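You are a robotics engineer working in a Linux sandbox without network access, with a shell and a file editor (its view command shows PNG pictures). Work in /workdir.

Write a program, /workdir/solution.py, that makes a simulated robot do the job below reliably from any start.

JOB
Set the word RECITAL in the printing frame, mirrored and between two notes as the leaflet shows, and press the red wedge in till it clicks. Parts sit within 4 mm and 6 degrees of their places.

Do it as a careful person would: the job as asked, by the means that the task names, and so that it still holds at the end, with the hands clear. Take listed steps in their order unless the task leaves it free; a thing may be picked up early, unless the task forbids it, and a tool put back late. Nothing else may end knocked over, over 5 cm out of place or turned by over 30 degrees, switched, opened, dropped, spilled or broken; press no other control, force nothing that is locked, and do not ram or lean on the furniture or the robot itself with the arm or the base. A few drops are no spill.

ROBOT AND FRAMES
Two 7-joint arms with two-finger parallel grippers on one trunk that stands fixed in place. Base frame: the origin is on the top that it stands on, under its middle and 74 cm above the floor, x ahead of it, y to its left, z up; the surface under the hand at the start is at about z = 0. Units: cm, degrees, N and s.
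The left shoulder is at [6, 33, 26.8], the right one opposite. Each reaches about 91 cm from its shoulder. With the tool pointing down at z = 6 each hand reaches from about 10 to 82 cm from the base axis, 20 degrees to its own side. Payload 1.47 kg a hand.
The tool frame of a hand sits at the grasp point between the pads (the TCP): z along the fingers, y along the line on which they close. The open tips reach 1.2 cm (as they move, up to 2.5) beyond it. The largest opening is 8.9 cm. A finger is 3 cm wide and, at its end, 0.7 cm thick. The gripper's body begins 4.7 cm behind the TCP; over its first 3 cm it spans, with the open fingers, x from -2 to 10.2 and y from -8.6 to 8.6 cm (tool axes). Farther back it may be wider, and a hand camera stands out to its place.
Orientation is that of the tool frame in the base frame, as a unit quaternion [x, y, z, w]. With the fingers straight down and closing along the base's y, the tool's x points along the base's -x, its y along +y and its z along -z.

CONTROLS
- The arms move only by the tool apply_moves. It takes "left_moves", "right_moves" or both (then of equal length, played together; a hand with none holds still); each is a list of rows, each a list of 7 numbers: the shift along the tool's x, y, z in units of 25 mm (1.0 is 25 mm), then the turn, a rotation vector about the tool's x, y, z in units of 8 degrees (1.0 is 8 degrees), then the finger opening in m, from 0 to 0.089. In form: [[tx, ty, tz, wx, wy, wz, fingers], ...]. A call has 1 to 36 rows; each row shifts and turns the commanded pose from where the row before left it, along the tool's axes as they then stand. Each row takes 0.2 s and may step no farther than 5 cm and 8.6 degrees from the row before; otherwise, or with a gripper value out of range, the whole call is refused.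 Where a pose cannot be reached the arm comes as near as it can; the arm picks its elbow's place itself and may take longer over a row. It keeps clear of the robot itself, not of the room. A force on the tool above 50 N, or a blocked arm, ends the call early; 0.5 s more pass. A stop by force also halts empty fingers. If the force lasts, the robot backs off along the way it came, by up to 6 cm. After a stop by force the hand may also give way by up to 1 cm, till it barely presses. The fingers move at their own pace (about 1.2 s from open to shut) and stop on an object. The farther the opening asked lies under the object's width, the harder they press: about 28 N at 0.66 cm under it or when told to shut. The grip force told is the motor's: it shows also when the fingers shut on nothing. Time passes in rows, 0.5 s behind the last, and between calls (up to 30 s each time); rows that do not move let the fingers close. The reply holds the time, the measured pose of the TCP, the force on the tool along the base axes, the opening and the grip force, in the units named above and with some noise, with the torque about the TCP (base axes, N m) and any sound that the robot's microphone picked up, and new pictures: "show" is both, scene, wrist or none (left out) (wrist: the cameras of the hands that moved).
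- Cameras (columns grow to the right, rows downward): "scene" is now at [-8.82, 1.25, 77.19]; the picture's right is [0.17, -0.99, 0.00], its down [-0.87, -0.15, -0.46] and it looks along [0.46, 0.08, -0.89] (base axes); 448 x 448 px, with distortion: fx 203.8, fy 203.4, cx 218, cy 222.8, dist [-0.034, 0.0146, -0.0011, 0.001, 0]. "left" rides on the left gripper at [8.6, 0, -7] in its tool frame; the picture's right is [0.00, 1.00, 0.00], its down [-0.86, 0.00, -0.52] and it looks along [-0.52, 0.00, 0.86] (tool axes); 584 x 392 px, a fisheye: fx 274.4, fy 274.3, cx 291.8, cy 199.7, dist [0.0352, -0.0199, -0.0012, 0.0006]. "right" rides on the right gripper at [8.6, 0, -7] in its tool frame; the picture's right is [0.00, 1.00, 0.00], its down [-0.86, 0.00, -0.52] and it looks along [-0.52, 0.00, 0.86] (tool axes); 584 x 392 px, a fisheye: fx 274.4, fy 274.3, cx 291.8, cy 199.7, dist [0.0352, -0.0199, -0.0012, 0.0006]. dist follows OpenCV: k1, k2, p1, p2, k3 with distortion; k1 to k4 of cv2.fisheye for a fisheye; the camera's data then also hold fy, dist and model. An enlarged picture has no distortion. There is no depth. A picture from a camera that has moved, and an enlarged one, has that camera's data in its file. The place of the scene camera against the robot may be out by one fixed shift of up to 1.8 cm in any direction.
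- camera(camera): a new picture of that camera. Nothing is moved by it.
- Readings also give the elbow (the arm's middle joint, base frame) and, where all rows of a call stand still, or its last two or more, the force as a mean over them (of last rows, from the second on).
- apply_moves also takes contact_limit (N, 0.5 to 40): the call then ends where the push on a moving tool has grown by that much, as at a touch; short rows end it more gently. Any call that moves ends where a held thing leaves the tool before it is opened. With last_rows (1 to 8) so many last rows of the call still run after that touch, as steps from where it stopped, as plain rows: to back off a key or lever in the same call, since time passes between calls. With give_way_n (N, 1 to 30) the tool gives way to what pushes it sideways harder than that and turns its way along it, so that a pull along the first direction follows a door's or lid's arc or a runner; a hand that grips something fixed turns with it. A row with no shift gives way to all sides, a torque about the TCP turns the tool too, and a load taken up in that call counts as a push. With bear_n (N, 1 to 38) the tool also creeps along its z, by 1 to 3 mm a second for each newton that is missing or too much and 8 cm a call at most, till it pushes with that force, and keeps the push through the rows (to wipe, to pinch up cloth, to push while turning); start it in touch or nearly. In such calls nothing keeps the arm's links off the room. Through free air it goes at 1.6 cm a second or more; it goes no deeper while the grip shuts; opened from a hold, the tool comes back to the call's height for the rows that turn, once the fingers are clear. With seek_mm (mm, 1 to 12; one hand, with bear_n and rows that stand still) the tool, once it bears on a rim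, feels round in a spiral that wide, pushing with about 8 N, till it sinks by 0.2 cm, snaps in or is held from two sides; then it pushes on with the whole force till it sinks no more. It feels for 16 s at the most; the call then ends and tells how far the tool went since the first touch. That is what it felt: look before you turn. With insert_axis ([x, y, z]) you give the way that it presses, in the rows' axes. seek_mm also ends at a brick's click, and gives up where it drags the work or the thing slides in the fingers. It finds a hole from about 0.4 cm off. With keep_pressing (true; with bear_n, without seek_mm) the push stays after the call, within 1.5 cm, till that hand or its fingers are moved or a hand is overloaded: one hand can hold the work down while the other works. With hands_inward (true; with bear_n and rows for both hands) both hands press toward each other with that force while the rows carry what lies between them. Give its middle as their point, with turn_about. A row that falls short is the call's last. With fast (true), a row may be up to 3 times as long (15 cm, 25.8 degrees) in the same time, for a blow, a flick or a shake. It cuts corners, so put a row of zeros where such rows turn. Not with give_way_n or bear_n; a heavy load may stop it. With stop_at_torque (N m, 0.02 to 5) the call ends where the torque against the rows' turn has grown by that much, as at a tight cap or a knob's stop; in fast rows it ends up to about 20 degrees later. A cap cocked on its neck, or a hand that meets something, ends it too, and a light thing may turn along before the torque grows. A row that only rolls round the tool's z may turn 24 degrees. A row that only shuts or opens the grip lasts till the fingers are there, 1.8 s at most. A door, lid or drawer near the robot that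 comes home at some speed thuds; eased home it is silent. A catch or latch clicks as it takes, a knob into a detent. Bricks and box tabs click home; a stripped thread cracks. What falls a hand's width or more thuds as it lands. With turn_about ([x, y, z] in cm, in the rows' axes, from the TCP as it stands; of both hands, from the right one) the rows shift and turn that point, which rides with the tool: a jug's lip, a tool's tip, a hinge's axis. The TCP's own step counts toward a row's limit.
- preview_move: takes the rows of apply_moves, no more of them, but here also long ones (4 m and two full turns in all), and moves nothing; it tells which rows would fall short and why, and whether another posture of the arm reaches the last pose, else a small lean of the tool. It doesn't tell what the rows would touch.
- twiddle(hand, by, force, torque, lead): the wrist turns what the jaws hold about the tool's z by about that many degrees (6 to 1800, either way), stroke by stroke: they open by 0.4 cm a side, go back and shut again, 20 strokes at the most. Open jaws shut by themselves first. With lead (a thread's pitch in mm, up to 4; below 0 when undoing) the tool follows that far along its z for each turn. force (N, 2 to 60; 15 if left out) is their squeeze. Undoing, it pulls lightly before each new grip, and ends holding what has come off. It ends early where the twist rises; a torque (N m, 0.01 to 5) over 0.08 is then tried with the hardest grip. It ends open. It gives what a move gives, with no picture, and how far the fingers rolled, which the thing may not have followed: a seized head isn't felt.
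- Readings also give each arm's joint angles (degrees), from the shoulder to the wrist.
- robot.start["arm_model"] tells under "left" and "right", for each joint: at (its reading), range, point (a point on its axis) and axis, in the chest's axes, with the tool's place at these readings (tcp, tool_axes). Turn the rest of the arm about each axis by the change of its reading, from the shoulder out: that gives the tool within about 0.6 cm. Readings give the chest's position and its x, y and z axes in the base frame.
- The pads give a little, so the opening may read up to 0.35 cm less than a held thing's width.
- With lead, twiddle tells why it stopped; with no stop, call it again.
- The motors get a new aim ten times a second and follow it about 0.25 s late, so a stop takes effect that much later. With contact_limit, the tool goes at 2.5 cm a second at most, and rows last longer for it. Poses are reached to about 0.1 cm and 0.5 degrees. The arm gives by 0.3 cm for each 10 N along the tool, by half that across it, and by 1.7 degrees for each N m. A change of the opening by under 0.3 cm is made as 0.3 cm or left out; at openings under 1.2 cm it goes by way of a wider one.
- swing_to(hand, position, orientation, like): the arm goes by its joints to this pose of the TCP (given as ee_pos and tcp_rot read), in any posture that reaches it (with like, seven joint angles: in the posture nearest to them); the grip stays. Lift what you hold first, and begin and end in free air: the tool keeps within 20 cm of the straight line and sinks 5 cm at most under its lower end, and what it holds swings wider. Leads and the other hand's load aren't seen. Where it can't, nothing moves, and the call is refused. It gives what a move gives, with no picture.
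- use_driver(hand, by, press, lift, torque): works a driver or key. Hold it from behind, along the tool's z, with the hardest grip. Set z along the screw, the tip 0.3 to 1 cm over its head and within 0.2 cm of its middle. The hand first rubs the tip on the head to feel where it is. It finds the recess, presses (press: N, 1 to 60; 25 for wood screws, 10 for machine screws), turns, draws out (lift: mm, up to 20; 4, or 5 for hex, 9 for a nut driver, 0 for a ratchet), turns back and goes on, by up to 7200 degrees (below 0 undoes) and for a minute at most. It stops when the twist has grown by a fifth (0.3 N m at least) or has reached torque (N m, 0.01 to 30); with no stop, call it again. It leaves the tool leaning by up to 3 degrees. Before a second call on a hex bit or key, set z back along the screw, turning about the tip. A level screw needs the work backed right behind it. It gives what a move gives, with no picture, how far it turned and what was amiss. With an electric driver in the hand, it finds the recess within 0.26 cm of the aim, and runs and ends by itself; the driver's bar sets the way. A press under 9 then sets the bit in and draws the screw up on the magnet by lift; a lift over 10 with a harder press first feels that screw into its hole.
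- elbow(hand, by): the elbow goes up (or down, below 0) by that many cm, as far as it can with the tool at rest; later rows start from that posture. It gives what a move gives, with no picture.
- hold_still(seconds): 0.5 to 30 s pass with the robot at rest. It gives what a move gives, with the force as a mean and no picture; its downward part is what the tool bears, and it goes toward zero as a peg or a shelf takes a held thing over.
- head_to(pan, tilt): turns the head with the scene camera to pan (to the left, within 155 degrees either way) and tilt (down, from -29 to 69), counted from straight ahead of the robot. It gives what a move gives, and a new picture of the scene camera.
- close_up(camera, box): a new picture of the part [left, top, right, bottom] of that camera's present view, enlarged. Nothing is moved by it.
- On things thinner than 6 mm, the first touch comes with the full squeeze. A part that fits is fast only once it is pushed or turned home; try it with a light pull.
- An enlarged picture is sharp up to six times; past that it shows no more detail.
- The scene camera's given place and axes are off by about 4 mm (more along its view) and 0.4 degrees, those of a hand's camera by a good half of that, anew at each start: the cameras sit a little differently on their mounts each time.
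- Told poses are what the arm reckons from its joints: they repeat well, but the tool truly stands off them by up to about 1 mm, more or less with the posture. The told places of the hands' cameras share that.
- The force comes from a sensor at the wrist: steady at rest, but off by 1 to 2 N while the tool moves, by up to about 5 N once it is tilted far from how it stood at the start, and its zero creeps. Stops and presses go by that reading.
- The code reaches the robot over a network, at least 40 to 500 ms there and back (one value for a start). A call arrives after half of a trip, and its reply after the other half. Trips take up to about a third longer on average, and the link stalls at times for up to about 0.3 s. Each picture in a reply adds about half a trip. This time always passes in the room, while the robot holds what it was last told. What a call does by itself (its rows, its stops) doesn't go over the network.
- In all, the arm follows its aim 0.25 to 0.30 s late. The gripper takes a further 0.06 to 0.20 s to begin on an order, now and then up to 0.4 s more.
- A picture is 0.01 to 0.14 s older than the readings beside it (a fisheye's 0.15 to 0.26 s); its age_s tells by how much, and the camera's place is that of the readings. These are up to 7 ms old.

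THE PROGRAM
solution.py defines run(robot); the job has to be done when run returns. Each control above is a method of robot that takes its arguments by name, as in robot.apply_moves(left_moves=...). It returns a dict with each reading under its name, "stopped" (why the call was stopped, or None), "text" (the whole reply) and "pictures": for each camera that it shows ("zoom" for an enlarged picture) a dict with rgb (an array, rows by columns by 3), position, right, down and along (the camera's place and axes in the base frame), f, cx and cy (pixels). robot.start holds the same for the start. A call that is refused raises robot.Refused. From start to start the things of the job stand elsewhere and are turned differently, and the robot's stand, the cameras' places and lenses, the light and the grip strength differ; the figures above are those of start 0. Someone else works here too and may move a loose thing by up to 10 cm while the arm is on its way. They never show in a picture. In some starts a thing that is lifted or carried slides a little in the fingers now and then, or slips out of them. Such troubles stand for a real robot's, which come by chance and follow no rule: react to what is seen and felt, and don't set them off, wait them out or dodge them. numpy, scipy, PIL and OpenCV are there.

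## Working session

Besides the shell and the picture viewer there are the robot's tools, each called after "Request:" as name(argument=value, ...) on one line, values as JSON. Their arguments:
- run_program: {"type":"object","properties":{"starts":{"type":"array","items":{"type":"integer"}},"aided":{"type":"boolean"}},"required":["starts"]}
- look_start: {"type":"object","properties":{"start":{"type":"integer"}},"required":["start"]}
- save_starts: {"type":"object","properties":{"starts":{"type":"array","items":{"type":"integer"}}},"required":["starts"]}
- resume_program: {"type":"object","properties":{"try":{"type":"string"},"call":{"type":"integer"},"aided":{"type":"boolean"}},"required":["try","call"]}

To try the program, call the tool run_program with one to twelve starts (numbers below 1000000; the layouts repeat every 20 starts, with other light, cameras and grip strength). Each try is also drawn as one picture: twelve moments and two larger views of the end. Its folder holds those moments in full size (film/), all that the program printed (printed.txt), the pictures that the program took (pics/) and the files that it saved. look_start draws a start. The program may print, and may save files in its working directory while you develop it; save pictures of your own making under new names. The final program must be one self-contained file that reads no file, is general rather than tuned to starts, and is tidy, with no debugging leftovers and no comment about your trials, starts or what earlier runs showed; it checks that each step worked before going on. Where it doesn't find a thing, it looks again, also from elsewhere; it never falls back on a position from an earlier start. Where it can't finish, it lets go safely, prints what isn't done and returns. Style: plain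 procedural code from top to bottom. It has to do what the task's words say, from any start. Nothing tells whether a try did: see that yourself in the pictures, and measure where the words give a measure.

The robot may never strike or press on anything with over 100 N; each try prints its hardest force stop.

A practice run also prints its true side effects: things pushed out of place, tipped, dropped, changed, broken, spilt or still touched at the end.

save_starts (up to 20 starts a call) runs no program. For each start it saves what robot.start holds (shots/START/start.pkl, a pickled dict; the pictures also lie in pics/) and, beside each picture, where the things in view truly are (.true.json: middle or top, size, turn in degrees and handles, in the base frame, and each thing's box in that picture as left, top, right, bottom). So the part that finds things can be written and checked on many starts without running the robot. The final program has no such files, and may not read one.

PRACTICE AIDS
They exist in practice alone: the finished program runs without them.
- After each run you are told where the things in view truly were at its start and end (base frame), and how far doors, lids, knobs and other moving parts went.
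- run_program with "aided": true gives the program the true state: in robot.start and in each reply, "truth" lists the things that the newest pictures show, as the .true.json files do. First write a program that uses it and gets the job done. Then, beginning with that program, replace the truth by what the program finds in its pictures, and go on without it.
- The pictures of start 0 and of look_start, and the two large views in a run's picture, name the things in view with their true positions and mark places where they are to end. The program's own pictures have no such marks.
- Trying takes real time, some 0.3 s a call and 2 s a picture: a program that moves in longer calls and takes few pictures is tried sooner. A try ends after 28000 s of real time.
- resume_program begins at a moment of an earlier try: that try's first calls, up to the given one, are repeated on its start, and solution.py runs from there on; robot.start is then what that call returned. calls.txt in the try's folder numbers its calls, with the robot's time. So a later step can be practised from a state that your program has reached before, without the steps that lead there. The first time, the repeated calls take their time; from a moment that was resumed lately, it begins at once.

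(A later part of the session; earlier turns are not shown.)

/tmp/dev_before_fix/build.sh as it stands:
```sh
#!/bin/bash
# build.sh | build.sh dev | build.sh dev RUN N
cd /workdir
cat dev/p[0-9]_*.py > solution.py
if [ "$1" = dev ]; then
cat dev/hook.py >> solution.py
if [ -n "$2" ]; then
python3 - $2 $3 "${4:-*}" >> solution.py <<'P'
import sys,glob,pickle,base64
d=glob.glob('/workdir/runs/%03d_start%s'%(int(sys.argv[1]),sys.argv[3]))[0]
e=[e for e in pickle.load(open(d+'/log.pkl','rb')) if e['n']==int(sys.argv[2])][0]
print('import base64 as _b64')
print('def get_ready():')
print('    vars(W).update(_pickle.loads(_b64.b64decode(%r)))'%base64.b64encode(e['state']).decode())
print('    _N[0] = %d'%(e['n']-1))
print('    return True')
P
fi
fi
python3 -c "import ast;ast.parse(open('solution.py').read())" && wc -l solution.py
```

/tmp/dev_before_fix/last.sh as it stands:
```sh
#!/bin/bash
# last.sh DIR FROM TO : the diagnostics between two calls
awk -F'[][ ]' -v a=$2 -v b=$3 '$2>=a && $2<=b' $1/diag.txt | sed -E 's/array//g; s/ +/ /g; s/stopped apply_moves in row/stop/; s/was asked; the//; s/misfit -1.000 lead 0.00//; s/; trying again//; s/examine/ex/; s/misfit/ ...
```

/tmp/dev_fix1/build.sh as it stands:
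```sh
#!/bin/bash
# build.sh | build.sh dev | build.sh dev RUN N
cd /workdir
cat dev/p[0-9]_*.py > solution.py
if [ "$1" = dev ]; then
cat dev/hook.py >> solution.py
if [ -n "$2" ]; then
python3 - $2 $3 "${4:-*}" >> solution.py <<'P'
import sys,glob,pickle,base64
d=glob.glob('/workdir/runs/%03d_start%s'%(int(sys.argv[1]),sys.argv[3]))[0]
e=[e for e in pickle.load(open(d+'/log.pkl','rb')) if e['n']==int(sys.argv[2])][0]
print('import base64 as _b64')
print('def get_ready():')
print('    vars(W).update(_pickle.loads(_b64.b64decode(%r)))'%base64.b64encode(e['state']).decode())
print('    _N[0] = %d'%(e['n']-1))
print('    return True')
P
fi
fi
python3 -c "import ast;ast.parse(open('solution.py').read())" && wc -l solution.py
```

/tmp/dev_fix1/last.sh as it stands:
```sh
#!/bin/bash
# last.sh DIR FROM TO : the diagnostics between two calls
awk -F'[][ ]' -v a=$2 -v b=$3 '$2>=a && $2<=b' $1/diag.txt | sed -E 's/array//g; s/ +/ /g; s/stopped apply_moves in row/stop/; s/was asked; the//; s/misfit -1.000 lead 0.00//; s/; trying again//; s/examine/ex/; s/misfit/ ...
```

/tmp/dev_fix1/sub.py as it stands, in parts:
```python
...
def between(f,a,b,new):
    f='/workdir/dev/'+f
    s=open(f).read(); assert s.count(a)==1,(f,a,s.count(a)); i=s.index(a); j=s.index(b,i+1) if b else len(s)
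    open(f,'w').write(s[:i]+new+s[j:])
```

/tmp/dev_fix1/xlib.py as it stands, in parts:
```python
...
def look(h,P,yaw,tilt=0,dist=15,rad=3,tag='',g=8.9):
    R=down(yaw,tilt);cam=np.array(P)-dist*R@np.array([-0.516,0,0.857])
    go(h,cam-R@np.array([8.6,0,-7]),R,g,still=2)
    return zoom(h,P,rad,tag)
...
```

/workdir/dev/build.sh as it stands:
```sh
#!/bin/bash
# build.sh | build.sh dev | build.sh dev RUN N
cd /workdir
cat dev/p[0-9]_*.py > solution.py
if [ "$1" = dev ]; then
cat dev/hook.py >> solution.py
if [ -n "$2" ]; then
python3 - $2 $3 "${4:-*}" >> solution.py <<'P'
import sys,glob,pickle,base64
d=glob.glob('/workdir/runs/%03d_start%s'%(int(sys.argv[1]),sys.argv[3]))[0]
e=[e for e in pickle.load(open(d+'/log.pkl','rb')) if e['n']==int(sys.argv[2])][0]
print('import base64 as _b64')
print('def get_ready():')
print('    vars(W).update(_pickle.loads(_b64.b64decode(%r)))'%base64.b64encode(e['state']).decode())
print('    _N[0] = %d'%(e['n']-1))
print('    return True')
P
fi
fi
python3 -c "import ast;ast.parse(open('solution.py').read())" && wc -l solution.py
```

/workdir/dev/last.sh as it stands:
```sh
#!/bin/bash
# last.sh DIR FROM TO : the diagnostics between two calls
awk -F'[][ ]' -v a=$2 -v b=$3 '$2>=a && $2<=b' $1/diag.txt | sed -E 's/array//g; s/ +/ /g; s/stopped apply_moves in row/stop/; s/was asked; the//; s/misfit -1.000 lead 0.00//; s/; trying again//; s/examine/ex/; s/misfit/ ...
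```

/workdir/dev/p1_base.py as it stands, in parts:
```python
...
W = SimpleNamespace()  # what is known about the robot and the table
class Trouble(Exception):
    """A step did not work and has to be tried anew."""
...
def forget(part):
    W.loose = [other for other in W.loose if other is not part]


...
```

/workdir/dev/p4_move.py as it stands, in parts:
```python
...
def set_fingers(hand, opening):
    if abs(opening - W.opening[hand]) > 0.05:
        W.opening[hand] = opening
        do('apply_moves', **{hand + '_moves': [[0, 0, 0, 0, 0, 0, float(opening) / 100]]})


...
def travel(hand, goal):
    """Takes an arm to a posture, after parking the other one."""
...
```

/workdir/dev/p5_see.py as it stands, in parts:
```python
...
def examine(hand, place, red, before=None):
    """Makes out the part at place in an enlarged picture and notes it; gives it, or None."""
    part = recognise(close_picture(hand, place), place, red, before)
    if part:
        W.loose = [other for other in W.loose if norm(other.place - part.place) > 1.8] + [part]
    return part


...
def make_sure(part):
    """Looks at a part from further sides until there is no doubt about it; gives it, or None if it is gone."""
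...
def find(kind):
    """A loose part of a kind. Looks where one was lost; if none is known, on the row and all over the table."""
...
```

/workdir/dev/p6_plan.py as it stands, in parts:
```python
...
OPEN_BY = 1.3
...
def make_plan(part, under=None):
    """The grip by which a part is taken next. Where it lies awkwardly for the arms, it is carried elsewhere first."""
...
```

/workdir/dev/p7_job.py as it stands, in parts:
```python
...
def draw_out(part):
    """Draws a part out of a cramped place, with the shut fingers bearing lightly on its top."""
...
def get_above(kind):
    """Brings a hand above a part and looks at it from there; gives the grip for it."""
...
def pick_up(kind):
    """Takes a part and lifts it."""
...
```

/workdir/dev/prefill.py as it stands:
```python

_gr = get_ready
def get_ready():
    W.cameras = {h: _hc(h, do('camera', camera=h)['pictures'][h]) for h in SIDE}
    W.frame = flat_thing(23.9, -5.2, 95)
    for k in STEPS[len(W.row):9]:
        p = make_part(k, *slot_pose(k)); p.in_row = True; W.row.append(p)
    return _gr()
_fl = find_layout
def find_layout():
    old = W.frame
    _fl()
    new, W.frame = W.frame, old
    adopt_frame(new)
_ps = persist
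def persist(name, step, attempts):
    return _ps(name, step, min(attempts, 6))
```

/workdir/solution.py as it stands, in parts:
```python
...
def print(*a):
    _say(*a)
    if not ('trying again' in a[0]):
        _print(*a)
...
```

```bash
cd /workdir; cat dev/p1_base.py dev/p2_arm.py; ls runs
```

```text
"""Sets RECITAL in the printing frame, mirrored and between two notes, and presses the wedge home.

Lengths are in cm, angles in degrees. A pose is a pair (place, rotation matrix) in the base frame.
"""
import itertools
import re
from types import SimpleNamespace

import cv2
import numpy as np
from scipy.linalg import block_diag
from scipy.optimize import least_squares
from scipy.spatial.distance import cdist
from scipy.spatial.transform import Rotation

# ---------------------------------------------------------------- the parts

# The leaflet's steps. They fill the slot from left to right, with the frame's label in front.
STEPS = ['note', 'L', 'A', 'T', 'I', 'C', 'E', 'R', 'note', 'wedge']
STOCK = STEPS + ['F']

# A part's axes are those of the frame when it is set: x to the right, y to the back, z up.
WIDTH = {'note': 1.7, 'L': 2.0, 'A': 2.8, 'T': 2.6, 'I': 1.2, 'C': 2.3, 'E': 2.2, 'R': 2.4, 'F': 1.8}
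SIZE = {kind: np.array([width, 3.4, 2.0]) for kind, width in WIDTH.items()}
SIZE['wedge'] = np.array([1.6, 3.2, 3.4])
RELIEF = 0.3

# Outlines of the raised faces as x, y pairs in tenths of a millimetre; a second outline is a hole.
GLYPHS = {
    'note': [[-19, 145, -19, 132, -63, 56, -65, -7, -51, -7, -44, 42, -19, 72, -17, -100, -8, -122, 4, -135,
              22, -145, 46, -142, 59, -129, 65, -112, 63, -92, 56, -74, 42, -57, 24, -47, 1, -46, 1, 145]],
    'L': [[81, 145, 42, 145, 42, -99, -81, -99, -81, -145, 81, -145]],
    'A': [[-33, 145, -118, -145, -61, -145, -44, -87, 44, -87, 61, -145, 118, -145, 33, 145],
          [0, 64, 32, -43, -32, -43]],
    'T': [[-110, 145, -110, 98, -28, 98, -28, -145, 28, -145, 28, 98, 110, 98, 110, 145]],
    'I': [[-25, 145, -25, -145, 25, -145, 25, 145]],
    'C': [[-35, 145, -71, 127, -94, 99, -60, 71, -42, 90, -14, 100, 11, 91, 33, 60, 46, 0, 33, -60, 11, -91,
           -14, -100, -42, -90, -60, -71, -94, -99, -71, -127, -35, -145, 8, -145, 43, -125, 74, -84, 88, -45,
           94, 0, 88, 45, 74, 84, 43, 125, 8, 145]],
    'E': [[-88, 145, -88, 100, 44, 100, 44, 27, -56, 27, -56, -19, 44, -19, 44, -100, -88, -100, -88, -145,
           88, -145, 88, 145]],
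    'R': [[-43, 137, -75, 113, -94, 76, -97, 48, -88, 19, -75, -1, -44, -26, -102, -145, -46, -145, 12, -33,
           50, -33, 50, -145, 101, -145, 101, 145, -8, 145],
          [-38, 82, -12, 98, 49, 99, 49, 15, -1, 14, -28, 22, -43, 38, -47, 60]],
    'F': [[-72, 145, -72, 100, 36, 100, 36, 27, -46, 27, -46, -19, 36, -19, 36, -145, 72, -145, 72, 145]],
    'wedge': [],
}

FRAME_HALF = np.array([11.55, 3.43])
FRAME_TOP = 1.6
SLOT_HALF = np.array([10.35, 1.73])
SLOT_Y = 0.5
SLOT_FLOOR = 0.73
ROW_TOP = SLOT_FLOOR + 2.0 + RELIEF
LABEL_Y = -2.4
LABEL_HALF = np.array([3.05, 0.7])
BOARD_HALF = np.array([11.0, 9.5])
BOARD_TOP = 0.6
LEAFLET_HALF_WIDTH = 21.0
LEAFLET_FOOT = -9.9
LEAFLET_LEAN = np.radians(30)
LEAFLET_HEIGHT = 26.5

UP = np.array([0.0, 0.0, 1.0])
SIDE = {'left': 1, 'right': -1}

W = SimpleNamespace()  # what is known about the robot and the table


class Trouble(Exception):
    """A step did not work and has to be tried anew."""


class Failure(Exception):
    """The job cannot be finished."""


# ---------------------------------------------------------------- geometry

def turn(axis, degrees):
    """Rotation matrices about a coordinate axis."""
    angle = np.radians(np.asarray(degrees, float))
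    i, j = (axis + 1) % 3, (axis + 2) % 3
    R = np.zeros(angle.shape + (3, 3))
    R[..., axis, axis] = 1
    R[..., i, i] = R[..., j, j] = np.cos(angle)
    R[..., j, i] = np.sin(angle)
    R[..., i, j] = -np.sin(angle)
    return R


def spin(vector):
    """The rotation matrix of a rotation vector in radians."""
    return cv2.Rodrigues(np.asarray(vector, float))[0]


def turn_between(R0, R1):
    """The rotation vector in degrees that leads from R0 to R1, in the axes of R0."""
    return np.degrees(Rotation.from_matrix(R0.T @ R1).as_rotvec())


def norm(vectors):
    return np.linalg.norm(vectors, axis=-1)


def unit(vector):
    return vector / norm(vector)


def wrap(degrees):
    return (degrees + 180) % 360 - 180


def heading_of(vector):
    return np.degrees(np.arctan2(vector[1], vector[0]))


def lattice(*axes):
    """All combinations of the given coordinates, one to a row."""
    return np.stack(np.meshgrid(*axes, indexing='ij'), -1).reshape(-1, len(axes)).astype(float)


def corners(half):
    return lattice(*[(-1, 1)] * len(half)) * half


def down(heading, tilt=0.0):
    """The tool pointing down with its camera toward heading; tilt raises the camera's side."""
    return turn(2, heading) @ turn(0, 180) @ turn(1, tilt)


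def body_points(kind):
    """The corners of a part's body. The wedge gets thinner toward its foot."""
    x, y, z = SIZE[kind] / 2
    rings = [(x, z), (x, 0.6 - z), (x - 0.3, -z)] if kind == 'wedge' else [(x, z), (x, -z)]
    return np.vstack([lattice((-half, half), (-y, y), [height]) for half, height in rings])


BODY = {kind: body_points(kind) for kind in SIZE}
ROUNDED = {kind: np.vstack([points - 0.025 * np.sign(points) * (1 - keep) for keep in np.eye(3)])
           for kind, points in BODY.items()}
FACE = {kind: [np.column_stack([np.reshape(line, (-1, 2)) / 100, np.full(len(line) // 2, SIZE[kind][2] / 2 + RELIEF)])
               for line in lines] for kind, lines in GLYPHS.items()}
OUTLINE = {kind: np.vstack([BODY[kind]] + FACE[kind]) for kind in SIZE}

# The six ways in which a part can rest, and how many quarter turns each is from upright.
RESTS = [np.eye(3), turn(1, 90), turn(1, -90), turn(0, 90), turn(0, -90), turn(1, 180)]
TURNS_NEEDED = [0, 1, 1, 1, 1, 2]


def make_part(kind, place, R):
    return SimpleNamespace(kind=kind, place=np.array(place, float), R=R, sure=False, lead=0.0, in_row=False)


def forget(part):
    W.loose = [other for other in W.loose if other is not part]


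def lowest(kind, R):
    """How far the part reaches below its middle."""
    return -(OUTLINE[kind] @ R[2]).min()


def rest_of(R):
    """Which of RESTS is nearest to the orientation R."""
    return int(np.argmax([R[2] @ rest[2] for rest in RESTS]))


def lean_of(R):
    return np.degrees(np.arccos(min(1.0, R[2] @ RESTS[rest_of(R)][2])))


def levelled(R):
    """R with its lean taken out."""
    rest = RESTS[rest_of(R)]
    flat = R @ rest.T
    return turn(2, np.degrees(np.arctan2(flat[1, 0] - flat[0, 1], flat[0, 0] + flat[1, 1]))) @ rest


def to_world(thing, points):
    return thing.place + np.asarray(points, float) @ thing.R.T


def to_local(thing, points):
    return (points - thing.place) @ thing.R


def flat_thing(x, y, heading):
    return SimpleNamespace(place=np.array([x, y, 0.0]), R=turn(2, heading))


def outside_by(thing, half, points):
    """How far points lie outside a rectangle on the table; below 0 inside."""
    return (abs(to_local(thing, points)[..., :2]) - half).max(-1)


# ---------------------------------------------------------------- the arms and the room around them

# The joints' ranges as far as they are used: the elbow stays up and the wrist is never flipped over.
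JOINT_LOW = np.array([-140, -90, -110, -3, -120, 12, -175])
JOINT_HIGH = np.array([140, 118, 110, 181, 120, 178, 175])
UPPER_ARM = np.array([5.25, 0, 29.3])
FOREARM = np.array([-7.75, 0, 34.25])
WRIST_TO_TCP = np.array([-7.6, 0, 24.7])
SHOULDER = {hand: np.array([6, 33 * side, 26.8]) for hand, side in SIDE.items()}
JOINT_SIGNS = {hand: np.array([-side, 1, -side, 1, -side, 1, -side]) for hand, side in SIDE.items()}
PARKED = np.array([0, -35, 0, 110, 0, 100, 0.0])
PAD_HALF_WIDTH = 1.5
CRUISE = 4.6  # the hand and what it holds stay above this height on their way
ROOM_BEHIND, ROOM_LEFT, ROOM_RIGHT = 28, 68, 62  # free of furniture: behind the robot, and beside the work's middle

# Balls (x, y, z, radius) that fill the hand, in its own axes, and the robot's post and arm columns.
HAND_BALLS = np.array([[0, 0, 4.5, 1.5], [0, 0, 2.3, 2], [0, 2.8, -1, 2], [0, -2.8, -1, 2], [0, 5.2, -5, 2.3],
                       [0, -5.2, -5, 2.3], [0, 2, -7.5, 3.3], [0, -2, -7.5, 3.3], [-4, 0, -10, 2.3],
                       [9.2, 0, -8.5, 2.8], [5.5, 0, -11, 2.3], [0, 0, -13.5, 5], [0, 0, -19, 5], [0, 0, -25, 5.5]])
TRUNK_BALLS = np.array([[0, 0, 3.5, 4.6], [0, 0, 8, 4.6], [1.5, 0, 13, 5.3]]
                       + [[-2 - 0.11 * rise, 0, 12 + rise, 4] for rise in range(6, 66, 6)]
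                       + [[6, y, z, 5.6] for y in (33, -33) for z in (1, 5, 9, 13, 17, 21)])


def forward(hand, joints):
    """The tool's pose for joint angles (or rows of them), and the centres of the balls that fill the arm."""
    q = np.moveaxis(joints * JOINT_SIGNS[hand], -1, 0)
    upper = turn(2, q[0]) @ turn(1, q[1]) @ turn(2, q[2])
    fore = upper @ turn(1, q[3])
    last = fore @ turn(2, q[4]) @ turn(1, q[5])
    elbow = SHOULDER[hand] + upper @ UPPER_ARM
    wrist = elbow + fore @ FOREARM
    place, R = wrist + last @ WRIST_TO_TCP, last @ turn(2, q[6] + 180)
    balls = ([SHOULDER[hand] + turn(2, q[0]) @ [0, -4 * SIDE[hand], 0]]
             + [SHOULDER[hand] + share * (elbow - SHOULDER[hand]) for share in (0, 0.33, 0.67, 1)]
             + [elbow + share * (wrist - elbow) for share in (0.25, 0.5, 0.75, 1)]
             + [place + R @ ball[:3] for ball in HAND_BALLS])
    return place, R, np.stack(balls, -2)


RADII = np.concatenate([[6, 6, 6, 6, 7, 5.5, 5.5, 5, 5.5], HAND_BALLS[:, 3]])
FIRST_HAND_BALL = 9


def inverse(hand, place, R):
    """Joint angles that give a pose of the tool, for all angles of the last joint."""
    q7 = np.arange(-168, 169, 3.0)
    last = R @ turn(2, 180 - q7)
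    reach = place - last @ WRIST_TO_TCP - SHOULDER[hand]
    upper, fore = norm(UPPER_ARM), norm(FOREARM)
    in_last = np.einsum('nij,ni->nj', last, reach)
    with np.errstate(invalid='ignore'):
        q4 = np.degrees(np.arccos((norm(reach) ** 2 - upper ** 2 - fore ** 2) / (2 * upper * fore))
                        + np.arctan2(UPPER_ARM[0], UPPER_ARM[2]) - np.arctan2(FOREARM[0], FOREARM[2]))
        in_fore = turn(1, -q4) @ UPPER_ARM + FOREARM
        swing = np.arccos(in_fore[:, 2] / np.hypot(in_last[:, 0], in_last[:, 2]))
    found = []
    for sign in (1, -1):
        q6 = np.degrees(sign * swing - np.arctan2(in_last[:, 0], in_last[:, 2]))
        between = np.einsum('nij,nj->ni', turn(1, q6), in_last)
        q5 = np.degrees(np.arctan2(0, in_fore[:, 0]) - np.arctan2(between[:, 1], between[:, 0]))
        M = last @ turn(1, -q6) @ turn(2, -q5) @ turn(1, -q4)
        for s in (1, -1):
            first = np.degrees([np.arctan2(s * M[:, 1, 2], s * M[:, 0, 2]), s * np.arccos(np.clip(M[:, 2, 2], -1, 1)),
                                np.arctan2(s * M[:, 2, 1], -s * M[:, 2, 0])])
            found.append(np.column_stack([*first, q4, wrap(q5), wrap(q6), q7]))
    joints = np.vstack(found) * JOINT_SIGNS[hand]
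    return joints[((joints > JOINT_LOW + 5) & (joints < JOINT_HIGH - 5)).all(1)]


def leaflet_gap(points):
    """How far points are from the leaflet, which leans back on a stand."""
    u, v, z = np.moveaxis(to_local(W.leaflet, points), -1, 0)
    from_face = (LEAFLET_FOOT - v) * np.cos(LEAFLET_LEAN) + z * np.sin(LEAFLET_LEAN)
    return np.maximum.reduce([abs(u) - LEAFLET_HALF_WIDTH, from_face, z - LEAFLET_HEIGHT])


def clearance(hand, joints, at_work=False):
    """For rows of joint angles: the least gap to the robot, the furniture and the things. The other arm is parked.

    The room of a hand that is at work on the table is left to table_gap.
    """
    balls = forward(hand, joints)[2]
    other = 'left' if hand == 'right' else 'right'
    fixed = np.vstack([TRUNK_BALLS, np.column_stack([forward(other, PARKED)[2], RADII + 2])])
    gaps = (cdist(balls[:, 4:].reshape(-1, 3), fixed[:, :3]) - fixed[:, 3]).min(1).reshape(len(balls), -1) - RADII[4:]
    own = norm(balls[:, FIRST_HAND_BALL:, None] - balls[:, None, :5]) - RADII[FIRST_HAND_BALL:, None] - RADII[:5]
    x, y, z = np.moveaxis(balls, -1, 0)
    room = np.minimum.reduce([x + ROOM_BEHIND, W.middle + ROOM_LEFT - y, y - W.middle + ROOM_RIGHT])
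    if W.leaflet:
        behind = np.maximum(W.leaflet.place[0] - x, z - 19)
        room = np.minimum.reduce([room, leaflet_gap(balls) - 0.3, behind])
    if at_work:
        room[:, FIRST_HAND_BALL:-3] = np.inf
    else:
        room[:, 4:] = np.minimum(room[:, 4:], z[:, 4:] - (CRUISE if W.leaflet else LEAFLET_HEIGHT + 3))
    return np.minimum.reduce([gaps.min(1), own.min((1, 2)), (room - RADII).min(1)])


def strain(joints):
    """How awkward postures are."""
    off_easy = (joints - [0, 0, 0, 125, 0, 70, 0]) / [90, 80, 50, 90, 100, 90, 250]
    near_limit = np.maximum(0, 1 - np.minimum(joints - JOINT_LOW, JOINT_HIGH - joints) / 20)
    return (off_easy ** 2).sum(-1) + 2 * (near_limit ** 2).sum(-1)


def postures(hand, place, R, at_work=False):
    """The usable joint angles for a pose, and what each costs."""
    joints = inverse(hand, place, R)
    for refused_hand, refused in W.refused:
        joints = joints[(abs(joints - refused).max(1) > 12) | (refused_hand != hand)]
    if not len(joints):
        return joints, np.zeros(0)
    gaps = clearance(hand, joints, at_work)
    return joints[gaps > 0], (strain(joints) + np.maximum(0, 2 - gaps))[gaps > 0]


def find_route(hand, start, goal, roundabout):
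    """Postures through which the arm gets from start to goal in straight joint moves, or None."""
    leeway = min(0, clearance(hand, np.array([start, goal])).min()) - 0.1

    def is_clear(route):
        return all(clearance(hand, np.linspace(a, b, int(abs(b - a).max() / 3) + 2)).min() > leeway
                   for a, b in zip([start] + route, route))

    def length(route):
        return norm(np.diff([start] + route, axis=0) * [1, 1, 1, 1, 0.5, 0.5, 0.2]).sum()

    lift = np.array([0, -1.0, 0, -0.5, 0, 0.5, 0])
    routes = [[goal]] + [[(start + goal) / 2 + by * lift, goal] for by in (5, 12, 24)]
    routes += [[start + by * lift, goal + by * lift, goal] for by in (5, 12, 24)] + [[PARKED, goal]]
    chance = np.random.default_rng(len(W.refused))
    for spread in (0, 10, 20, 35, 50, 60)[2 * roundabout:]:
        if spread:
            routes = []
        for _ in range(12 * spread):
            on_the_way = start + (goal - start) * chance.uniform([[0], [0.6]], [[0.4], [1]])
            routes.append([*(on_the_way + chance.normal(0, spread, (2, 7))), goal])
        routes = [[np.clip(via, JOINT_LOW + 8, JOINT_HIGH - 8) for via in route[:-1]] + [goal] for route in routes]
        for route in sorted(routes, key=length):
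            if clearance(hand, np.array(route)).min() > leeway and is_clear(route):
                return route
    return None


def fingertip(opening):
    """How far the fingertips reach beyond the TCP."""
    return np.sqrt(5.5 ** 2 - (opening / 2 - 0.9) ** 2) - 2.98


def hand_points(opening):
    """Points on the parts of the hand that come near the table, in the tool's axes."""
    across = np.linspace(-PAD_HALF_WIDTH, PAD_HALF_WIDTH, 9)
    layers = (([0, 0.35, 0.7], [0, 0.4, 0.8]), ([0, 0.65, 1.3], [1.2, 2, 3]), ([1.8], [4, 5]))
    finger = [lattice(across, opening / 2 + np.array(ys), fingertip(opening) - np.array(zs)) for ys, zs in layers]
    linkage = [lattice([-1.5, 0, 1.5], [5.5, 6.4, 7.3], [-4.5, -6])]
    body = [lattice([-2.2, 2.2], range(6), [-4.5]), lattice([-3, 3], range(6), [-7, -9, -11]),
            lattice([-4.5, 4.5], range(6), [-13, -15, -17]), lattice([-5.7], range(3), [-8, -9.3, -10.6, -11.8])]
    camera = [lattice([7, 8.5, 10], [0, 1.2, 2.4], [-6.4]), lattice([11.2], [0, 1.2, 2.4], [-7.5, -8.5, -10])]
    half = np.vstack(finger + linkage + body + camera)
    return np.vstack([half, half * [1, -1, 1]])


def box_gap(thing, middle, half, points):
    """How far points are from a box that is given in a thing's axes."""
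    beyond = abs(to_local(thing, points) - middle) - half
    return norm(np.maximum(beyond, 0)) + np.minimum(beyond.max(-1), 0)


def table_gap(points, apart_from=None):
    """How far points are from the table and all that lies on it."""
    gaps = [points[:, 2], leaflet_gap(points) - 0.7]
    gaps += [box_gap(board, 0, [*BOARD_HALF, BOARD_TOP], points) for board in W.boards]
    in_slot = box_gap(W.frame, [0, SLOT_Y, SLOT_FLOOR + 5], [*SLOT_HALF, 5], points)
    gaps.append(np.maximum(box_gap(W.frame, 0, [*FRAME_HALF, FRAME_TOP], points), -in_slot))
    for part in known_parts():
        if part is not apart_from:
            doubt = 0 if part.in_row else 0.25
            gaps.append(box_gap(part, RELIEF / 2 * UP, (SIZE[part.kind] + RELIEF * UP) / 2, points) - doubt)
    return np.min(gaps, axis=0)


def known_parts():
    return W.loose + W.row
002_start2
003_start0
004_start0
005_start2
006_start2
007_start2
008_start0
009_start0
010_start0
011_start0
012_start0
013_start1
013_start2
013_start3
013_start6
014_start15
014_start3
014_start4
014_start5
014_start6
014_start7
014_start8
014_start9
015_start3
016_start10
016_start11
016_start12
016_start13
016_start14
016_start16
016_start17
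016_start18
016_start19
016_start28
016_start3
016_start6
017_start10
017_start19
017_start3
017_start6
018_start11
018_start12
018_start13
018_start14
018_start16
018_start17
018_start18
018_start28
019_start41
019_start42
019_start44
019_start46
019_start51
019_start53
020_start51
021_start41
021_start42
021_start44
021_start45
021_start47
021_start49
022_start41
023_start100
023_start101
024_start1010
024_start1111
024_start202
024_start303
024_start404
024_start505
024_start606
024_start707
024_start808
024_start909
025_start606
026_start606
027_start606
```

```bash
cd /workdir; cat > /tmp/e1.py <<'E'
import sys; sys.path.insert(0,'dev')
from sub import sub, between
between('dev/p7_job.py', 'def get_above(kind):', 'def pick_up(kind):', '''def get_above(kind):
    """Brings a hand above a part and looks at it from there; gives the grip for it.

    Where each look calls for another grip, the better fitting of the last two looks counts.
    """
    part, hand, earlier = make_sure(find(kind)), None, None
    for looks_left in (3, 2, 1, 0):
        if part is None or part.kind != kind:
            raise Trouble('it is not where it was seen')
        from_here = hand and make_plan(part, hand)
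        if not from_here and not looks_left:
            forget(part)
            part = min(part, earlier, key=lambda look: look.misfit)
        plan = from_here or make_plan(part)
        forget(part)
        W.last_seen = part.place
        if plan is None:
            draw_out(part)
            raise Trouble('it had to be drawn out first')
        hand = plan.hand
        set_fingers(hand, plan.width + OPEN_BY)
        if not from_here:
            travel(hand, plan.joints)
        if from_here or not looks_left:
            return plan
        part, earlier = examine(hand, part.place, kind == 'wedge', part), part


''')
E
cat dev/sub.py; python3 /tmp/e1.py; grep -n "def get_above" -A32 dev/p7_job.py; cat dev/hook.py | head -80
```

```text
def sub(f,a,b):
    f='/workdir/dev/'+f
    s=open(f).read(); assert s.count(a)==1,(f,a,s.count(a)); open(f,'w').write(s.replace(a,b))
def between(f,a,b,new):
    f='/workdir/dev/'+f
    s=open(f).read(); assert s.count(a)==1,(f,a,s.count(a)); i=s.index(a); j=s.index(b,i+1) if b else len(s)
    open(f,'w').write(s[:i]+new+s[j:])
41:def get_above(kind):
42-    """Brings a hand above a part and looks at it from there; gives the grip for it."""
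43-    part, hand = make_sure(find(kind)), None
44-    for _ in range(5):
45-        if part is None or part.kind != kind:
46-            raise Trouble('it is not where it was seen')
47-        from_here = hand and make_plan(part, hand)
48-        plan = from_here or make_plan(part)
49-        forget(part)
50-        W.last_seen = part.place
51-        if plan is None:
52-            draw_out(part)
53-            raise Trouble('it had to be drawn out first')
54-        hand = plan.hand
55-        set_fingers(hand, plan.width + OPEN_BY)
56-        if from_here:
57-            return plan
58-        travel(hand, plan.joints)
59-        part = examine(hand, part.place, kind == 'wedge', part)
60-    raise Trouble('its pose stays in doubt')
61-
62-
63-def pick_up(kind):
64-    """Takes a part and lifts it."""
65-    grip = get_above(kind)
66-    hand, hover = grip.hand, hover_over(grip.place, grip.R, grip.way)
67-    glide(hand, hover, grip.R)
68-    check_reach(hand, grip.place, grip.R)
69-    if not glide(hand, grip.place, grip.R, 0.4, contact_limit=TOUCH):
70-        raise Trouble('the fingers met something')
71-    set_fingers(hand, max(0.0, grip.width - SQUEEZE_BY))
72-    if not -0.4 < W.now[hand + '_grip_width'] - grip.width < 0.15:
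73-        set_fingers(hand, grip.width + OPEN_BY)


# ---- development hooks
import time as _time, pickle as _pickle, traceback as _tb
np.set_printoptions(linewidth=200, suppress=True, precision=2)
_LOG = []
_N = [0]
_KN = {'music': 'note', 'red': 'wedge'}
def _truth(kind, place):
    best = None
    for t in W.now.get('truth') or []:
        n = t['name'].split()
        k = _KN.get(n[0]) or (n[1].upper() if n[0] == 'letter' else t['name'])
        if k == kind and 'centre' in t:
            d = norm(np.array(t['centre']) - place)
            if best is None or d < best[0]:
                best = (d, t)
    return '' if best is None else 'TRUE %s yaw %s tilt %s' % (best[1]['centre'], best[1]['yaw'], best[1]['tilt'])
def _show(p):
    if p is None:
        return 'None'
    c = p.place + (0.15 * p.R[:, 2] if p.kind != 'wedge' else 0)
    return '%s %s yaw %.1f rest %d lean %.1f misfit %.3f lead %.2f %s' % (p.kind, c, heading_of(p.R[:, 0]) if rest_of(p.R) not in (1, 2) else heading_of(p.R[:, 2]), rest_of(p.R), lean_of(p.R), getattr(p, 'misfit', -1), getattr(p, 'lead', 0), _truth(p.kind, p.place))
def _say(*a):
    with open('diag.txt', 'a') as f:
        _print('[%d %.0f]' % (_N[0], W.now.get('clock', 0)), *a, file=f)
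_print = print
def print(*a):
    _say(*a)
    if not ('trying again' in a[0]):
        _print(*a)
def _state():
    return {k: v for k, v in vars(W).items() if k not in ('robot', 'now', 'lens')}
def _wrap(name, after):
    f = globals()[name]
    def g(*a, **k):
        r = f(*a, **k)
        after(r, *a, **k)
        return r
    globals()[name] = g
class _Robot:
    def __init__(self, robot):
        self._r = robot
        self.start, self.Refused = robot.start, robot.Refused
    def __getattr__(self, name):
        def f(**k):
            _N[0] += 1
            try:
                r = getattr(self._r, name)(**k)
            except self.Refused as e:
                _say('REFUSED', name, e, np.array(k.get('like', 0)))
                raise
            if r.get('stopped'):
                h = W.working or 'left'
                _say('  stopped', name, r['stopped'][8:90].replace('the force on the tool changed by as much as', ''), r.get(h + '_ee_pos'), r.get(h + '_wrist_force'))
            if name == 'apply_moves' and W.working and W.opening[W.working] == 0:
                _say('  press', r[W.working + '_ee_pos'], r[W.working + '_wrist_force'])
            for line in r['text'].split('\n'):
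                if 'sound' in line or 'heard' in line or 'out of reach' in line or 'fall short' in line:
                    _say('  text:', line[:200])
            if name in ('camera', 'close_up'):
                _LOG.append(dict(n=_N[0], name=name, args=k, now={a: b for a, b in {**W.now, **r}.items() if a not in ('pictures', 'text', 'arm_model')}, state=_pickle.dumps(_state())))
            return r
        return f
_wrap('examine', lambda r, hand, place, red, before=None: _say('examine', hand[0], place, 'd%.0f' % norm(tool(hand)[0] - place), '->', _show(r)))
_wrap('make_plan', lambda r, part, under=None: _say('plan', under, part.kind, r and (r.hand, 'set' if r.rest is None else 'rest%d' % rest_of(r.rest), 'cost %.1f tilt %.0f' % (r.cost, np.degrees(np.arcsin(r.R[2, 0]))), r.joints.round())))
def _held(r, g):
    p, R = tool(g.hand)
    _say('held', r, g.held.place, turn_between(g.R0, g.held.R), 'planned', g.p0, 'width %.2f' % W.now[g.hand + '_grip_width'], _show(make_part(g.held.kind, p + R @ g.held.place, R @ g.held.R)))
_wrap('see_held', _held)
def _picked(r, kind):
    W.grip.p0, W.grip.R0 = W.grip.held.place, W.grip.held.R
_wrap('pick_up', _picked)
def _fr(r, pics, frame, doubt=0):
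    f, m = r
    _say('frame', f and (f.place[:2], '%.2f' % heading_of(f.R[:, 0])), m if doubt else '', _truth('printing frame', frame.place))
_wrap('fit_frame', _fr)
_wrap('plan_drag', lambda r, part: _say('drag', r and (r.hand, r.shift, r.cost, r.R[:, 2])))
_wrap('find_layout', lambda r: _say('layout', ['%s %.1f %.2f' % (t.place[:2], heading_of(t.R[:, 0]), t.score) for t in [W.frame, W.leaflet] + W.boards]))
_wrap('seen_in_slot', lambda r, hand, part: _say('in slot', r and ((r.place - part.place) @ W.frame.R, turn_between(W.frame.R, r.R)), _show(r)))Traceback (most recent call last):
  File "/tmp/e1.py", line 3, in <module>
    between('dev/p7_job.py', 'def get_above(kind):', 'def pick_up(kind):', '''def get_above(kind):
    ~~~~~~~^^^^^^^^^^^^^^^^^^^^^^^^^^^^^^^^^^^^^^^^^^^^^^^^^^^^^^^^^^^^^^^^^^^^^^^^^^^^^^^^^^^^^^^
        """Brings a hand above a part and looks at it from there; gives the grip for it.
        ^^^^^^^^^^^^^^^^^^^^^^^^^^^^^^^^^^^^^^^^^^^^^^^^^^^^^^^^^^^^^^^^^^^^^^^^^^^^^^^^
    ...<25 lines>...
    
    
    ''')
    ^^^^
  File "/workdir/dev/sub.py", line 6, in between
    s=open(f).read(); assert s.count(a)==1,(f,a,s.count(a)); i=s.index(a); j=s.index(b,i+1) if b else len(s)
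      ~~~~^^^
FileNotFoundError: [Errno 2] No such file or directory: '/workdir/dev/dev/p7_job.py'
```

```bash
cd /workdir; sed -i "s#'dev/p7_job.py'#'p7_job.py'#" /tmp/e1.py; python3 /tmp/e1.py; grep -n "def get_above" -A30 dev/p7_job.py; dev/build.sh dev; cat dev/prefill.py >> solution.py; python3 -c "import ast;ast.parse(open('/workdir/solution.py').read())"
```

```text
41:def get_above(kind):
42-    """Brings a hand above a part and looks at it from there; gives the grip for it.
43-
44-    Where each look calls for another grip, the better fitting of the last two looks counts.
45-    """
46-    part, hand, earlier = make_sure(find(kind)), None, None
47-    for looks_left in (3, 2, 1, 0):
48-        if part is None or part.kind != kind:
49-            raise Trouble('it is not where it was seen')
50-        from_here = hand and make_plan(part, hand)
51-        if not from_here and not looks_left:
52-            forget(part)
53-            part = min(part, earlier, key=lambda look: look.misfit)
54-        plan = from_here or make_plan(part)
55-        forget(part)
56-        W.last_seen = part.place
57-        if plan is None:
58-            draw_out(part)
59-            raise Trouble('it had to be drawn out first')
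60-        hand = plan.hand
61-        set_fingers(hand, plan.width + OPEN_BY)
62-        if not from_here:
63-            travel(hand, plan.joints)
64-        if from_here or not looks_left:
65-            return plan
66-        part, earlier = examine(hand, part.place, kind == 'wedge', part), part
67-
68-
69-def pick_up(kind):
70-    """Takes a part and lifts it."""
71-    grip = get_above(kind)
1772 solution.py
```

Request:
resume_program(try="024_start606", call=415, aided=true)

```text
start 606: the program ran to its end; ended at 861 s after 136 calls; force stops 0; side effects: none; picture: runs/028_start606/film.png
truly, at the start (base frame, cm): printing frame middle [23.8, -5.2, 0.8], turned 95.0 degrees; music note block middle [30.1, 29.5, 1.8], turned 173.0 degrees; letter l block middle [39.9, -26.8, 1.8], turned -59.0 degrees; letter a block middle [38.0, 16.1, 1.8], turned -68.0 degrees; letter t block middle [17.2, 26.7, 1.8], turned -153.0 degrees; letter i block middle [35.5, 21.3, 1.8], turned -162.0 degrees; letter c block middle [21.1, -33.4, 1.8], turned -23.0 degrees; letter e block middle [34.5, -31.5, 1.8], turned -10.0 degrees; letter r block middle [24.6, 19.8, 1.8], turned 165.0 degrees; music note block middle [40.8, -19.3, 0.9], turned 33.0 degrees; red locking wedge middle [28.2, -22.8, 1.3], turned 97.0 degrees; type setting leaflet middle [59.1, -16.6, 13.3], turned -92.0 degrees; second type board middle [31.0, -32.4, 0.3], turned -83.0 degrees; blue paint bottle middle [63.0, 23.1, 7.8], turned -68.0 degrees; letter f block middle [30.4, 19.1, 1.8], turned -74.0 degrees; first type board middle [29.3, 22.9, 0.3], turned -74.0 degrees
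truly, at the end (base frame, cm): printing frame middle [23.9, -5.2, 0.8], turned 95.0 degrees; music note block middle [24.2, -14.7, 1.9], turned 95.0 degrees; letter l block middle [24.0, -12.8, 1.9], turned 95.0 degrees; letter a block middle [23.8, -10.5, 1.9], turned 95.0 degrees; letter t block middle [23.6, -7.8, 1.9], turned 95.0 degrees; letter i block middle [23.5, -5.9, 1.9], turned -85.0 degrees; letter c block middle [23.3, -4.1, 1.9], turned 95.0 degrees; letter e block middle [23.1, -1.9, 1.9], turned 95.0 degrees; letter r block middle [22.8, 0.4, 1.9], turned 95.0 degrees; music note block middle [22.6, 2.4, 1.9], turned 95.0 degrees; red locking wedge middle [22.5, 4.3, 2.4], turned 95.0 degrees
Done: the row is set and the wedge has clicked.
```

```bash
cd /workdir; dev/last.sh runs/028_start606 0 9999 200 | tail -70
```

```text
[14 693] layout ['[23.47 -5.33] 95.3 0.63', '[ 59.07 -17.31] -92.3 0.53', '[29. 22.67] 15.6 0.39', '[ 30.83 -33.17] 7.2 0.37']
[16 693] ex l [30. 18.72 1.8 ] d41 -> F [30.32 19.03 1.75] yaw -74.1 rest 0 lean 0.0 mf 0.008 lead 1.74 TRUE [30.4, 19.1, 1.8] yaw -74.0 tilt 0
[17 693] ex l [22.4 4.92 1.8 ] d38 -> wedge [22.37 4.7 2.86] yaw 104.3 rest 5 lean 39.5 mf 0.003 lead 0.06 TRUE [22.5, 4.8, 2.3] yaw 95.0 tilt 43
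[29 715] frame (([23.79, -5.19]), '95.12') [ 0.12 -0.11 0.42 -0.05 -0. 0. ] TRUE [23.9, -5.2, 0.8] yaw 95.0 tilt 0
[42 734] frame (([23.8, -5.3]), '94.90') [ 0.42 0.25 -0.11 0.11 -0.04 0.01] TRUE [23.9, -5.2, 0.8] yaw 95.0 tilt 0
[48 743] ex l [22.37 4.7 2.86] d12 -> wedge [22.48 4.78 2.39] yaw 96.3 rest 0 lean 40.8 mf 0.001 lead 0.07 TRUE [22.5, 4.8, 2.3] yaw 95.0 tilt 43
[51 748] ex l [22.48 4.78 2.39] d12 -> wedge [22.46 5.12 2.32] yaw 95.8 rest 0 lean 21.1 mf 0.008 lead 0.05 TRUE [22.5, 4.8, 2.3] yaw 95.0 tilt 43
[57 759] ex r [22.46 5.12 2.32] d12 -> wedge [22.49 4.76 2.35] yaw 94.2 rest 0 lean 41.5 mf 0.002 lead 0.32 TRUE [22.5, 4.8, 2.3] yaw 95.0 tilt 43
[57 759] plan None wedge ('right', 'set', 'cost 10.2 tilt -41', ([ 72., 43., 8., 79., -16., 100., -12.]))
[62 766] ex r [22.49 4.76 2.35] d11 -> wedge [22.66 3.91 2.19] yaw 94.6 rest 1 lean 38.4 mf 0.004 lead 1.42 TRUE [22.5, 4.8, 2.3] yaw 95.0 tilt 43
[62 766] plan right wedge None
[62 766] plan None wedge ('right', 'rest0', 'cost 8.3 tilt 3', ([ 53., -12., 8., 151., 6., 38., -39.]))
[66 772] ex r [22.66 3.91 2.19] d10 -> wedge [22.58 4.65 2.36] yaw 96.2 rest 0 lean 42.4 mf 0.002 lead 0.35 TRUE [22.5, 4.8, 2.3] yaw 95.0 tilt 43
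[66 772] plan right wedge None
[66 772] plan None wedge ('right', 'set', 'cost 9.4 tilt -42', ([ 73., 44., 5., 76., -14., 101., -15.]))
[70 777] ex r [22.58 4.65 2.36] d11 -> wedge [22.66 3.89 2.19] yaw 94.0 rest 1 lean 38.2 mf 0.006 lead 1.40 TRUE [22.5, 4.8, 2.3] yaw 95.0 tilt 43
[70 777] plan right wedge None
[70 777] plan None wedge ('right', 'set', 'cost 9.0 tilt -42', ([ 73., 44., 5., 76., -14., 101., -15.]))
[81 794] frame (([23.83, -5.37]), '94.95') TRUE [23.9, -5.2, 0.8] yaw 95.0 tilt 0
[82 794] held True [0.02 0.08 3.2 ] [-0. 0.24 -0. ] planned [ 0. -0. 3.18] width 3.20 wedge [22.62 4. 7.99] yaw 94.9 rest 0 lean 0.6  TRUE [22.5, 4.2, 8.1] yaw 94.0 tilt 1
[86 800] lowered True [ 0.21 -0.02 0.32] z 5.95 [0.0, -0.1, 0.4]
[89 803] in slot (([ 0.17, -0.01, 0.03]), ([ 0.12, -0.32, -0.21])) wedge [22.52 4.14 2.46] yaw 94.7 rest 0 lean 0.3 mf 0.001 lead 0.00 TRUE [22.5, 4.3, 2.5] yaw 95.0 tilt 0
[92 806] frame (([23.81, -5.37]), '94.93') TRUE [23.9, -5.2, 0.8] yaw 95.0 tilt 0
[93 806] press [22.51, 4.04, 11.23] [-0.2, 0.9, -0.7]
[95 807] press [22.51, 4.0, 8.08] [-0.6, 0.9, -0.3]
[97 811] stop 12 (right hand):  [22.52, 4.06, 6.57] [-0.1, 0.8, 0.2]
[97 811] press [22.52, 4.06, 6.57] [-0.1, 0.8, 0.2]
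[98 814] press [22.53, 4.07, 6.56] [-0.1, 0.5, 2.2]
[99 815] press [22.55, 4.08, 6.56] [-0.5, -0.8, 4.7]
[100 817] press [22.6, 4.08, 6.56] [-0.2, -1.0, 8.7]
[101 818] press [22.6, 4.08, 6.56] [-0.6, -2.3, 11.3]
[102 819] press [22.6, 4.07, 6.56] [-1.0, -1.6, 12.5]
[103 821] press [22.61, 4.07, 6.55] [-1.2, -2.3, 14.9]
[104 822] press [22.62, 4.06, 6.55] [-1.7, -1.3, 16.0]
[105 823] press [22.63, 4.06, 6.54] [-2.0, -2.2, 18.7]
[106 825] press [22.62, 4.05, 6.54] [-1.0, -1.5, 19.3]
[107 826] press [22.62, 4.05, 6.53] [-1.4, -2.4, 21.4]
[108 827] press [22.55, 4.04, 6.44] [-3.9, -3.7, 24.6]
[108 827] text: heard: snap
[109 828] press [22.39, 3.62, 10.09] [-0.1, 1.0, -0.8]
[116 841] in slot (([ 0.1 , -0.07, -0.01]), ([0.3 , 0.1 , 0.23])) note [ 24.19 -14.71 1.87] yaw 95.2 rest 0 lean 0.3 mf 0.002 lead 0.00 TRUE [24.2, -14.7, 1.9] yaw 95.0 tilt 0
[117 841] in slot (([ 0.08, -0.04, -0.02]), ([0.11, 0.66, 0.07])) L [ 24. -12.88 1.86] yaw 95.0 rest 0 lean 0.7 mf 0.002 lead 0.00 TRUE [24.0, -12.8, 1.9] yaw 95.0 tilt 0
[118 841] in slot (([ 0.09, -0.02, -0.04]), ([0.61, 1.29, 0.08])) A [ 23.78 -10.48 1.84] yaw 95.0 rest 0 lean 1.4 mf 0.002 lead 0.00 TRUE [23.8, -10.5, 1.9] yaw 95.0 tilt 0
[119 841] in slot (([ 0.11, -0.01, -0.08]), ([ 0.21, 1.34, -0.18])) T [23.53 -7.77 1.8 ] yaw 94.7 rest 0 lean 1.4 mf 0.004 lead 0.00 TRUE [23.6, -7.8, 1.9] yaw 95.0 tilt 0
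[120 841] in slot (([ 0.06, 0. , -0.03]), ([ 1.62, 3.72, -0.2 ])) I [23.36 -5.92 1.85] yaw 94.8 rest 0 lean 4.1 mf 0.006 lead 0.00 TRUE [23.5, -5.9, 1.9] yaw -85.0 tilt 0
[121 841] in slot (([ 0.09, 0.04, -0. ]), ([ 0.99, 4.05, -0.34])) C [23.17 -4.16 1.88] yaw 94.6 rest 0 lean 4.2 mf 0.008 lead 0.00 TRUE [23.3, -4.1, 1.9] yaw 95.0 tilt 0
[122 841] in slot (([ 0.1 , -0.02, -0.04]), ([-0. , 1.99, -0.56])) E [23.03 -1.9 1.84] yaw 94.4 rest 0 lean 2.0 mf 0.005 lead 0.00 TRUE [23.1, -1.9, 1.9] yaw 95.0 tilt 0
[123 841] in slot (([ 0.13, 0.05, -0.03]), ([-0.05, 1.41, -0.05])) R [22.76 0.41 1.85] yaw 94.9 rest 0 lean 1.4 mf 0.005 lead 0.00 TRUE [22.8, 0.4, 1.9] yaw 95.0 tilt 0
[124 841] in slot (([0.32, 0.25, 0.24]), ([ 1.46, -8. , 0.56])) note [22.38 2.6 2.12] yaw 95.4 rest 0 lean 8.1 mf 0.063 lead 0.00 TRUE [22.6, 2.4, 1.9] yaw 95.0 tilt 0
[125 841] in slot (([ 0.67, -0.1 , -0.04]), ([ -9.04, -11.81, -0.16])) wedge [22.55 4.64 2.39] yaw 95.7 rest 0 lean 14.9 mf 0.032 lead 0.00 TRUE [22.5, 4.3, 2.4] yaw 95.0 tilt 0
[132 855] in slot (([0. , 0.02, 0.04]), ([-0.54, -1.6 , 0.46])) note [22.63 2.32 1.92] yaw 95.4 rest 0 lean 1.7 mf 0.006 lead 0.00 TRUE [22.6, 2.4, 1.9] yaw 95.0 tilt 0
[133 855] in slot (([ 0.19, 0.01, -0.04]), ([-0.23, -0.55, -0.08])) wedge [22.48 4.16 2.39] yaw 94.9 rest 0 lean 0.6 mf 0.001 lead 0.00 TRUE [22.5, 4.3, 2.4] yaw 95.0 tilt 0
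[133 855] Done: the row is set and the wedge has clicked.
[136 861] real time 161
```

View /workdir/runs/028_start606/film.png

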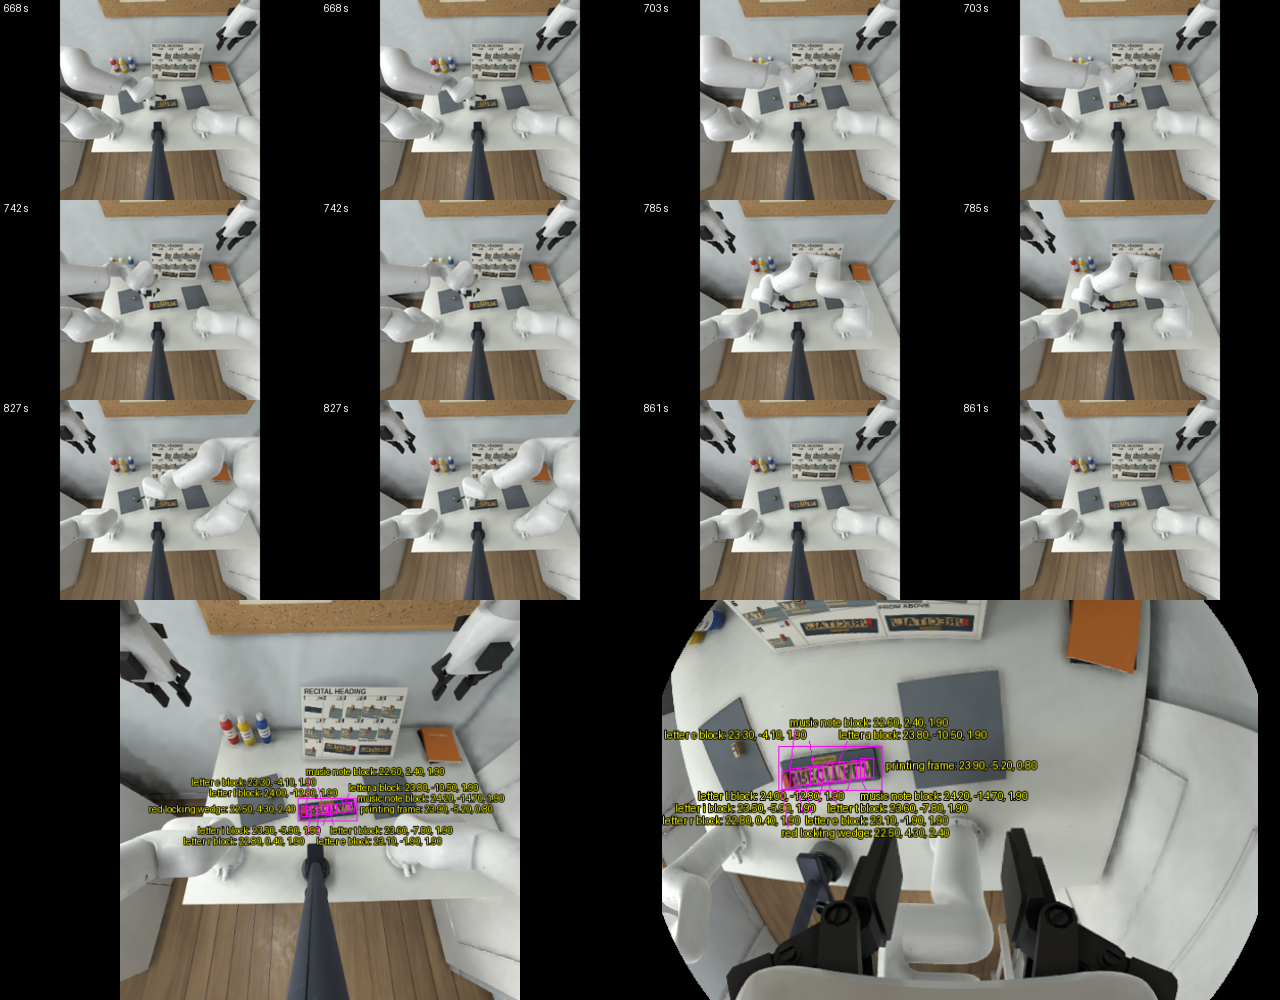

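```bash
cd /workdir; dev/build.sh; awk 'length>120{print FILENAME": "FNR}' solution.py; python3 -m pyflakes solution.py 2>&1 | head; python3 - <<'E'
import ast,re
src=open('/workdir/solution.py').read()
t=ast.parse(src)
names=[n.name for n in t.body if isinstance(n,(ast.FunctionDef,ast.ClassDef))]
for n in t.body:
    if isinstance(n,ast.Assign):
        for tg in n.targets:
            for e in ast.walk(tg):
                if isinstance(e,ast.Name): names.append(e.id)
print([n for n in names if len(re.findall(r'\b'+n+r'\b',src))<2])
E
grep -n -i "truth\|open(\|diag\|pickle" solution.py; cp solution.py /tmp/final_v2.py
```

```text
1677 solution.py
python3.13: No module named pyflakes
['run']
11:from scipy.linalg import block_diag
524:    steps = 0.65 * sigma * block_diag(shifts, view.axes if turns is None else turns)
```

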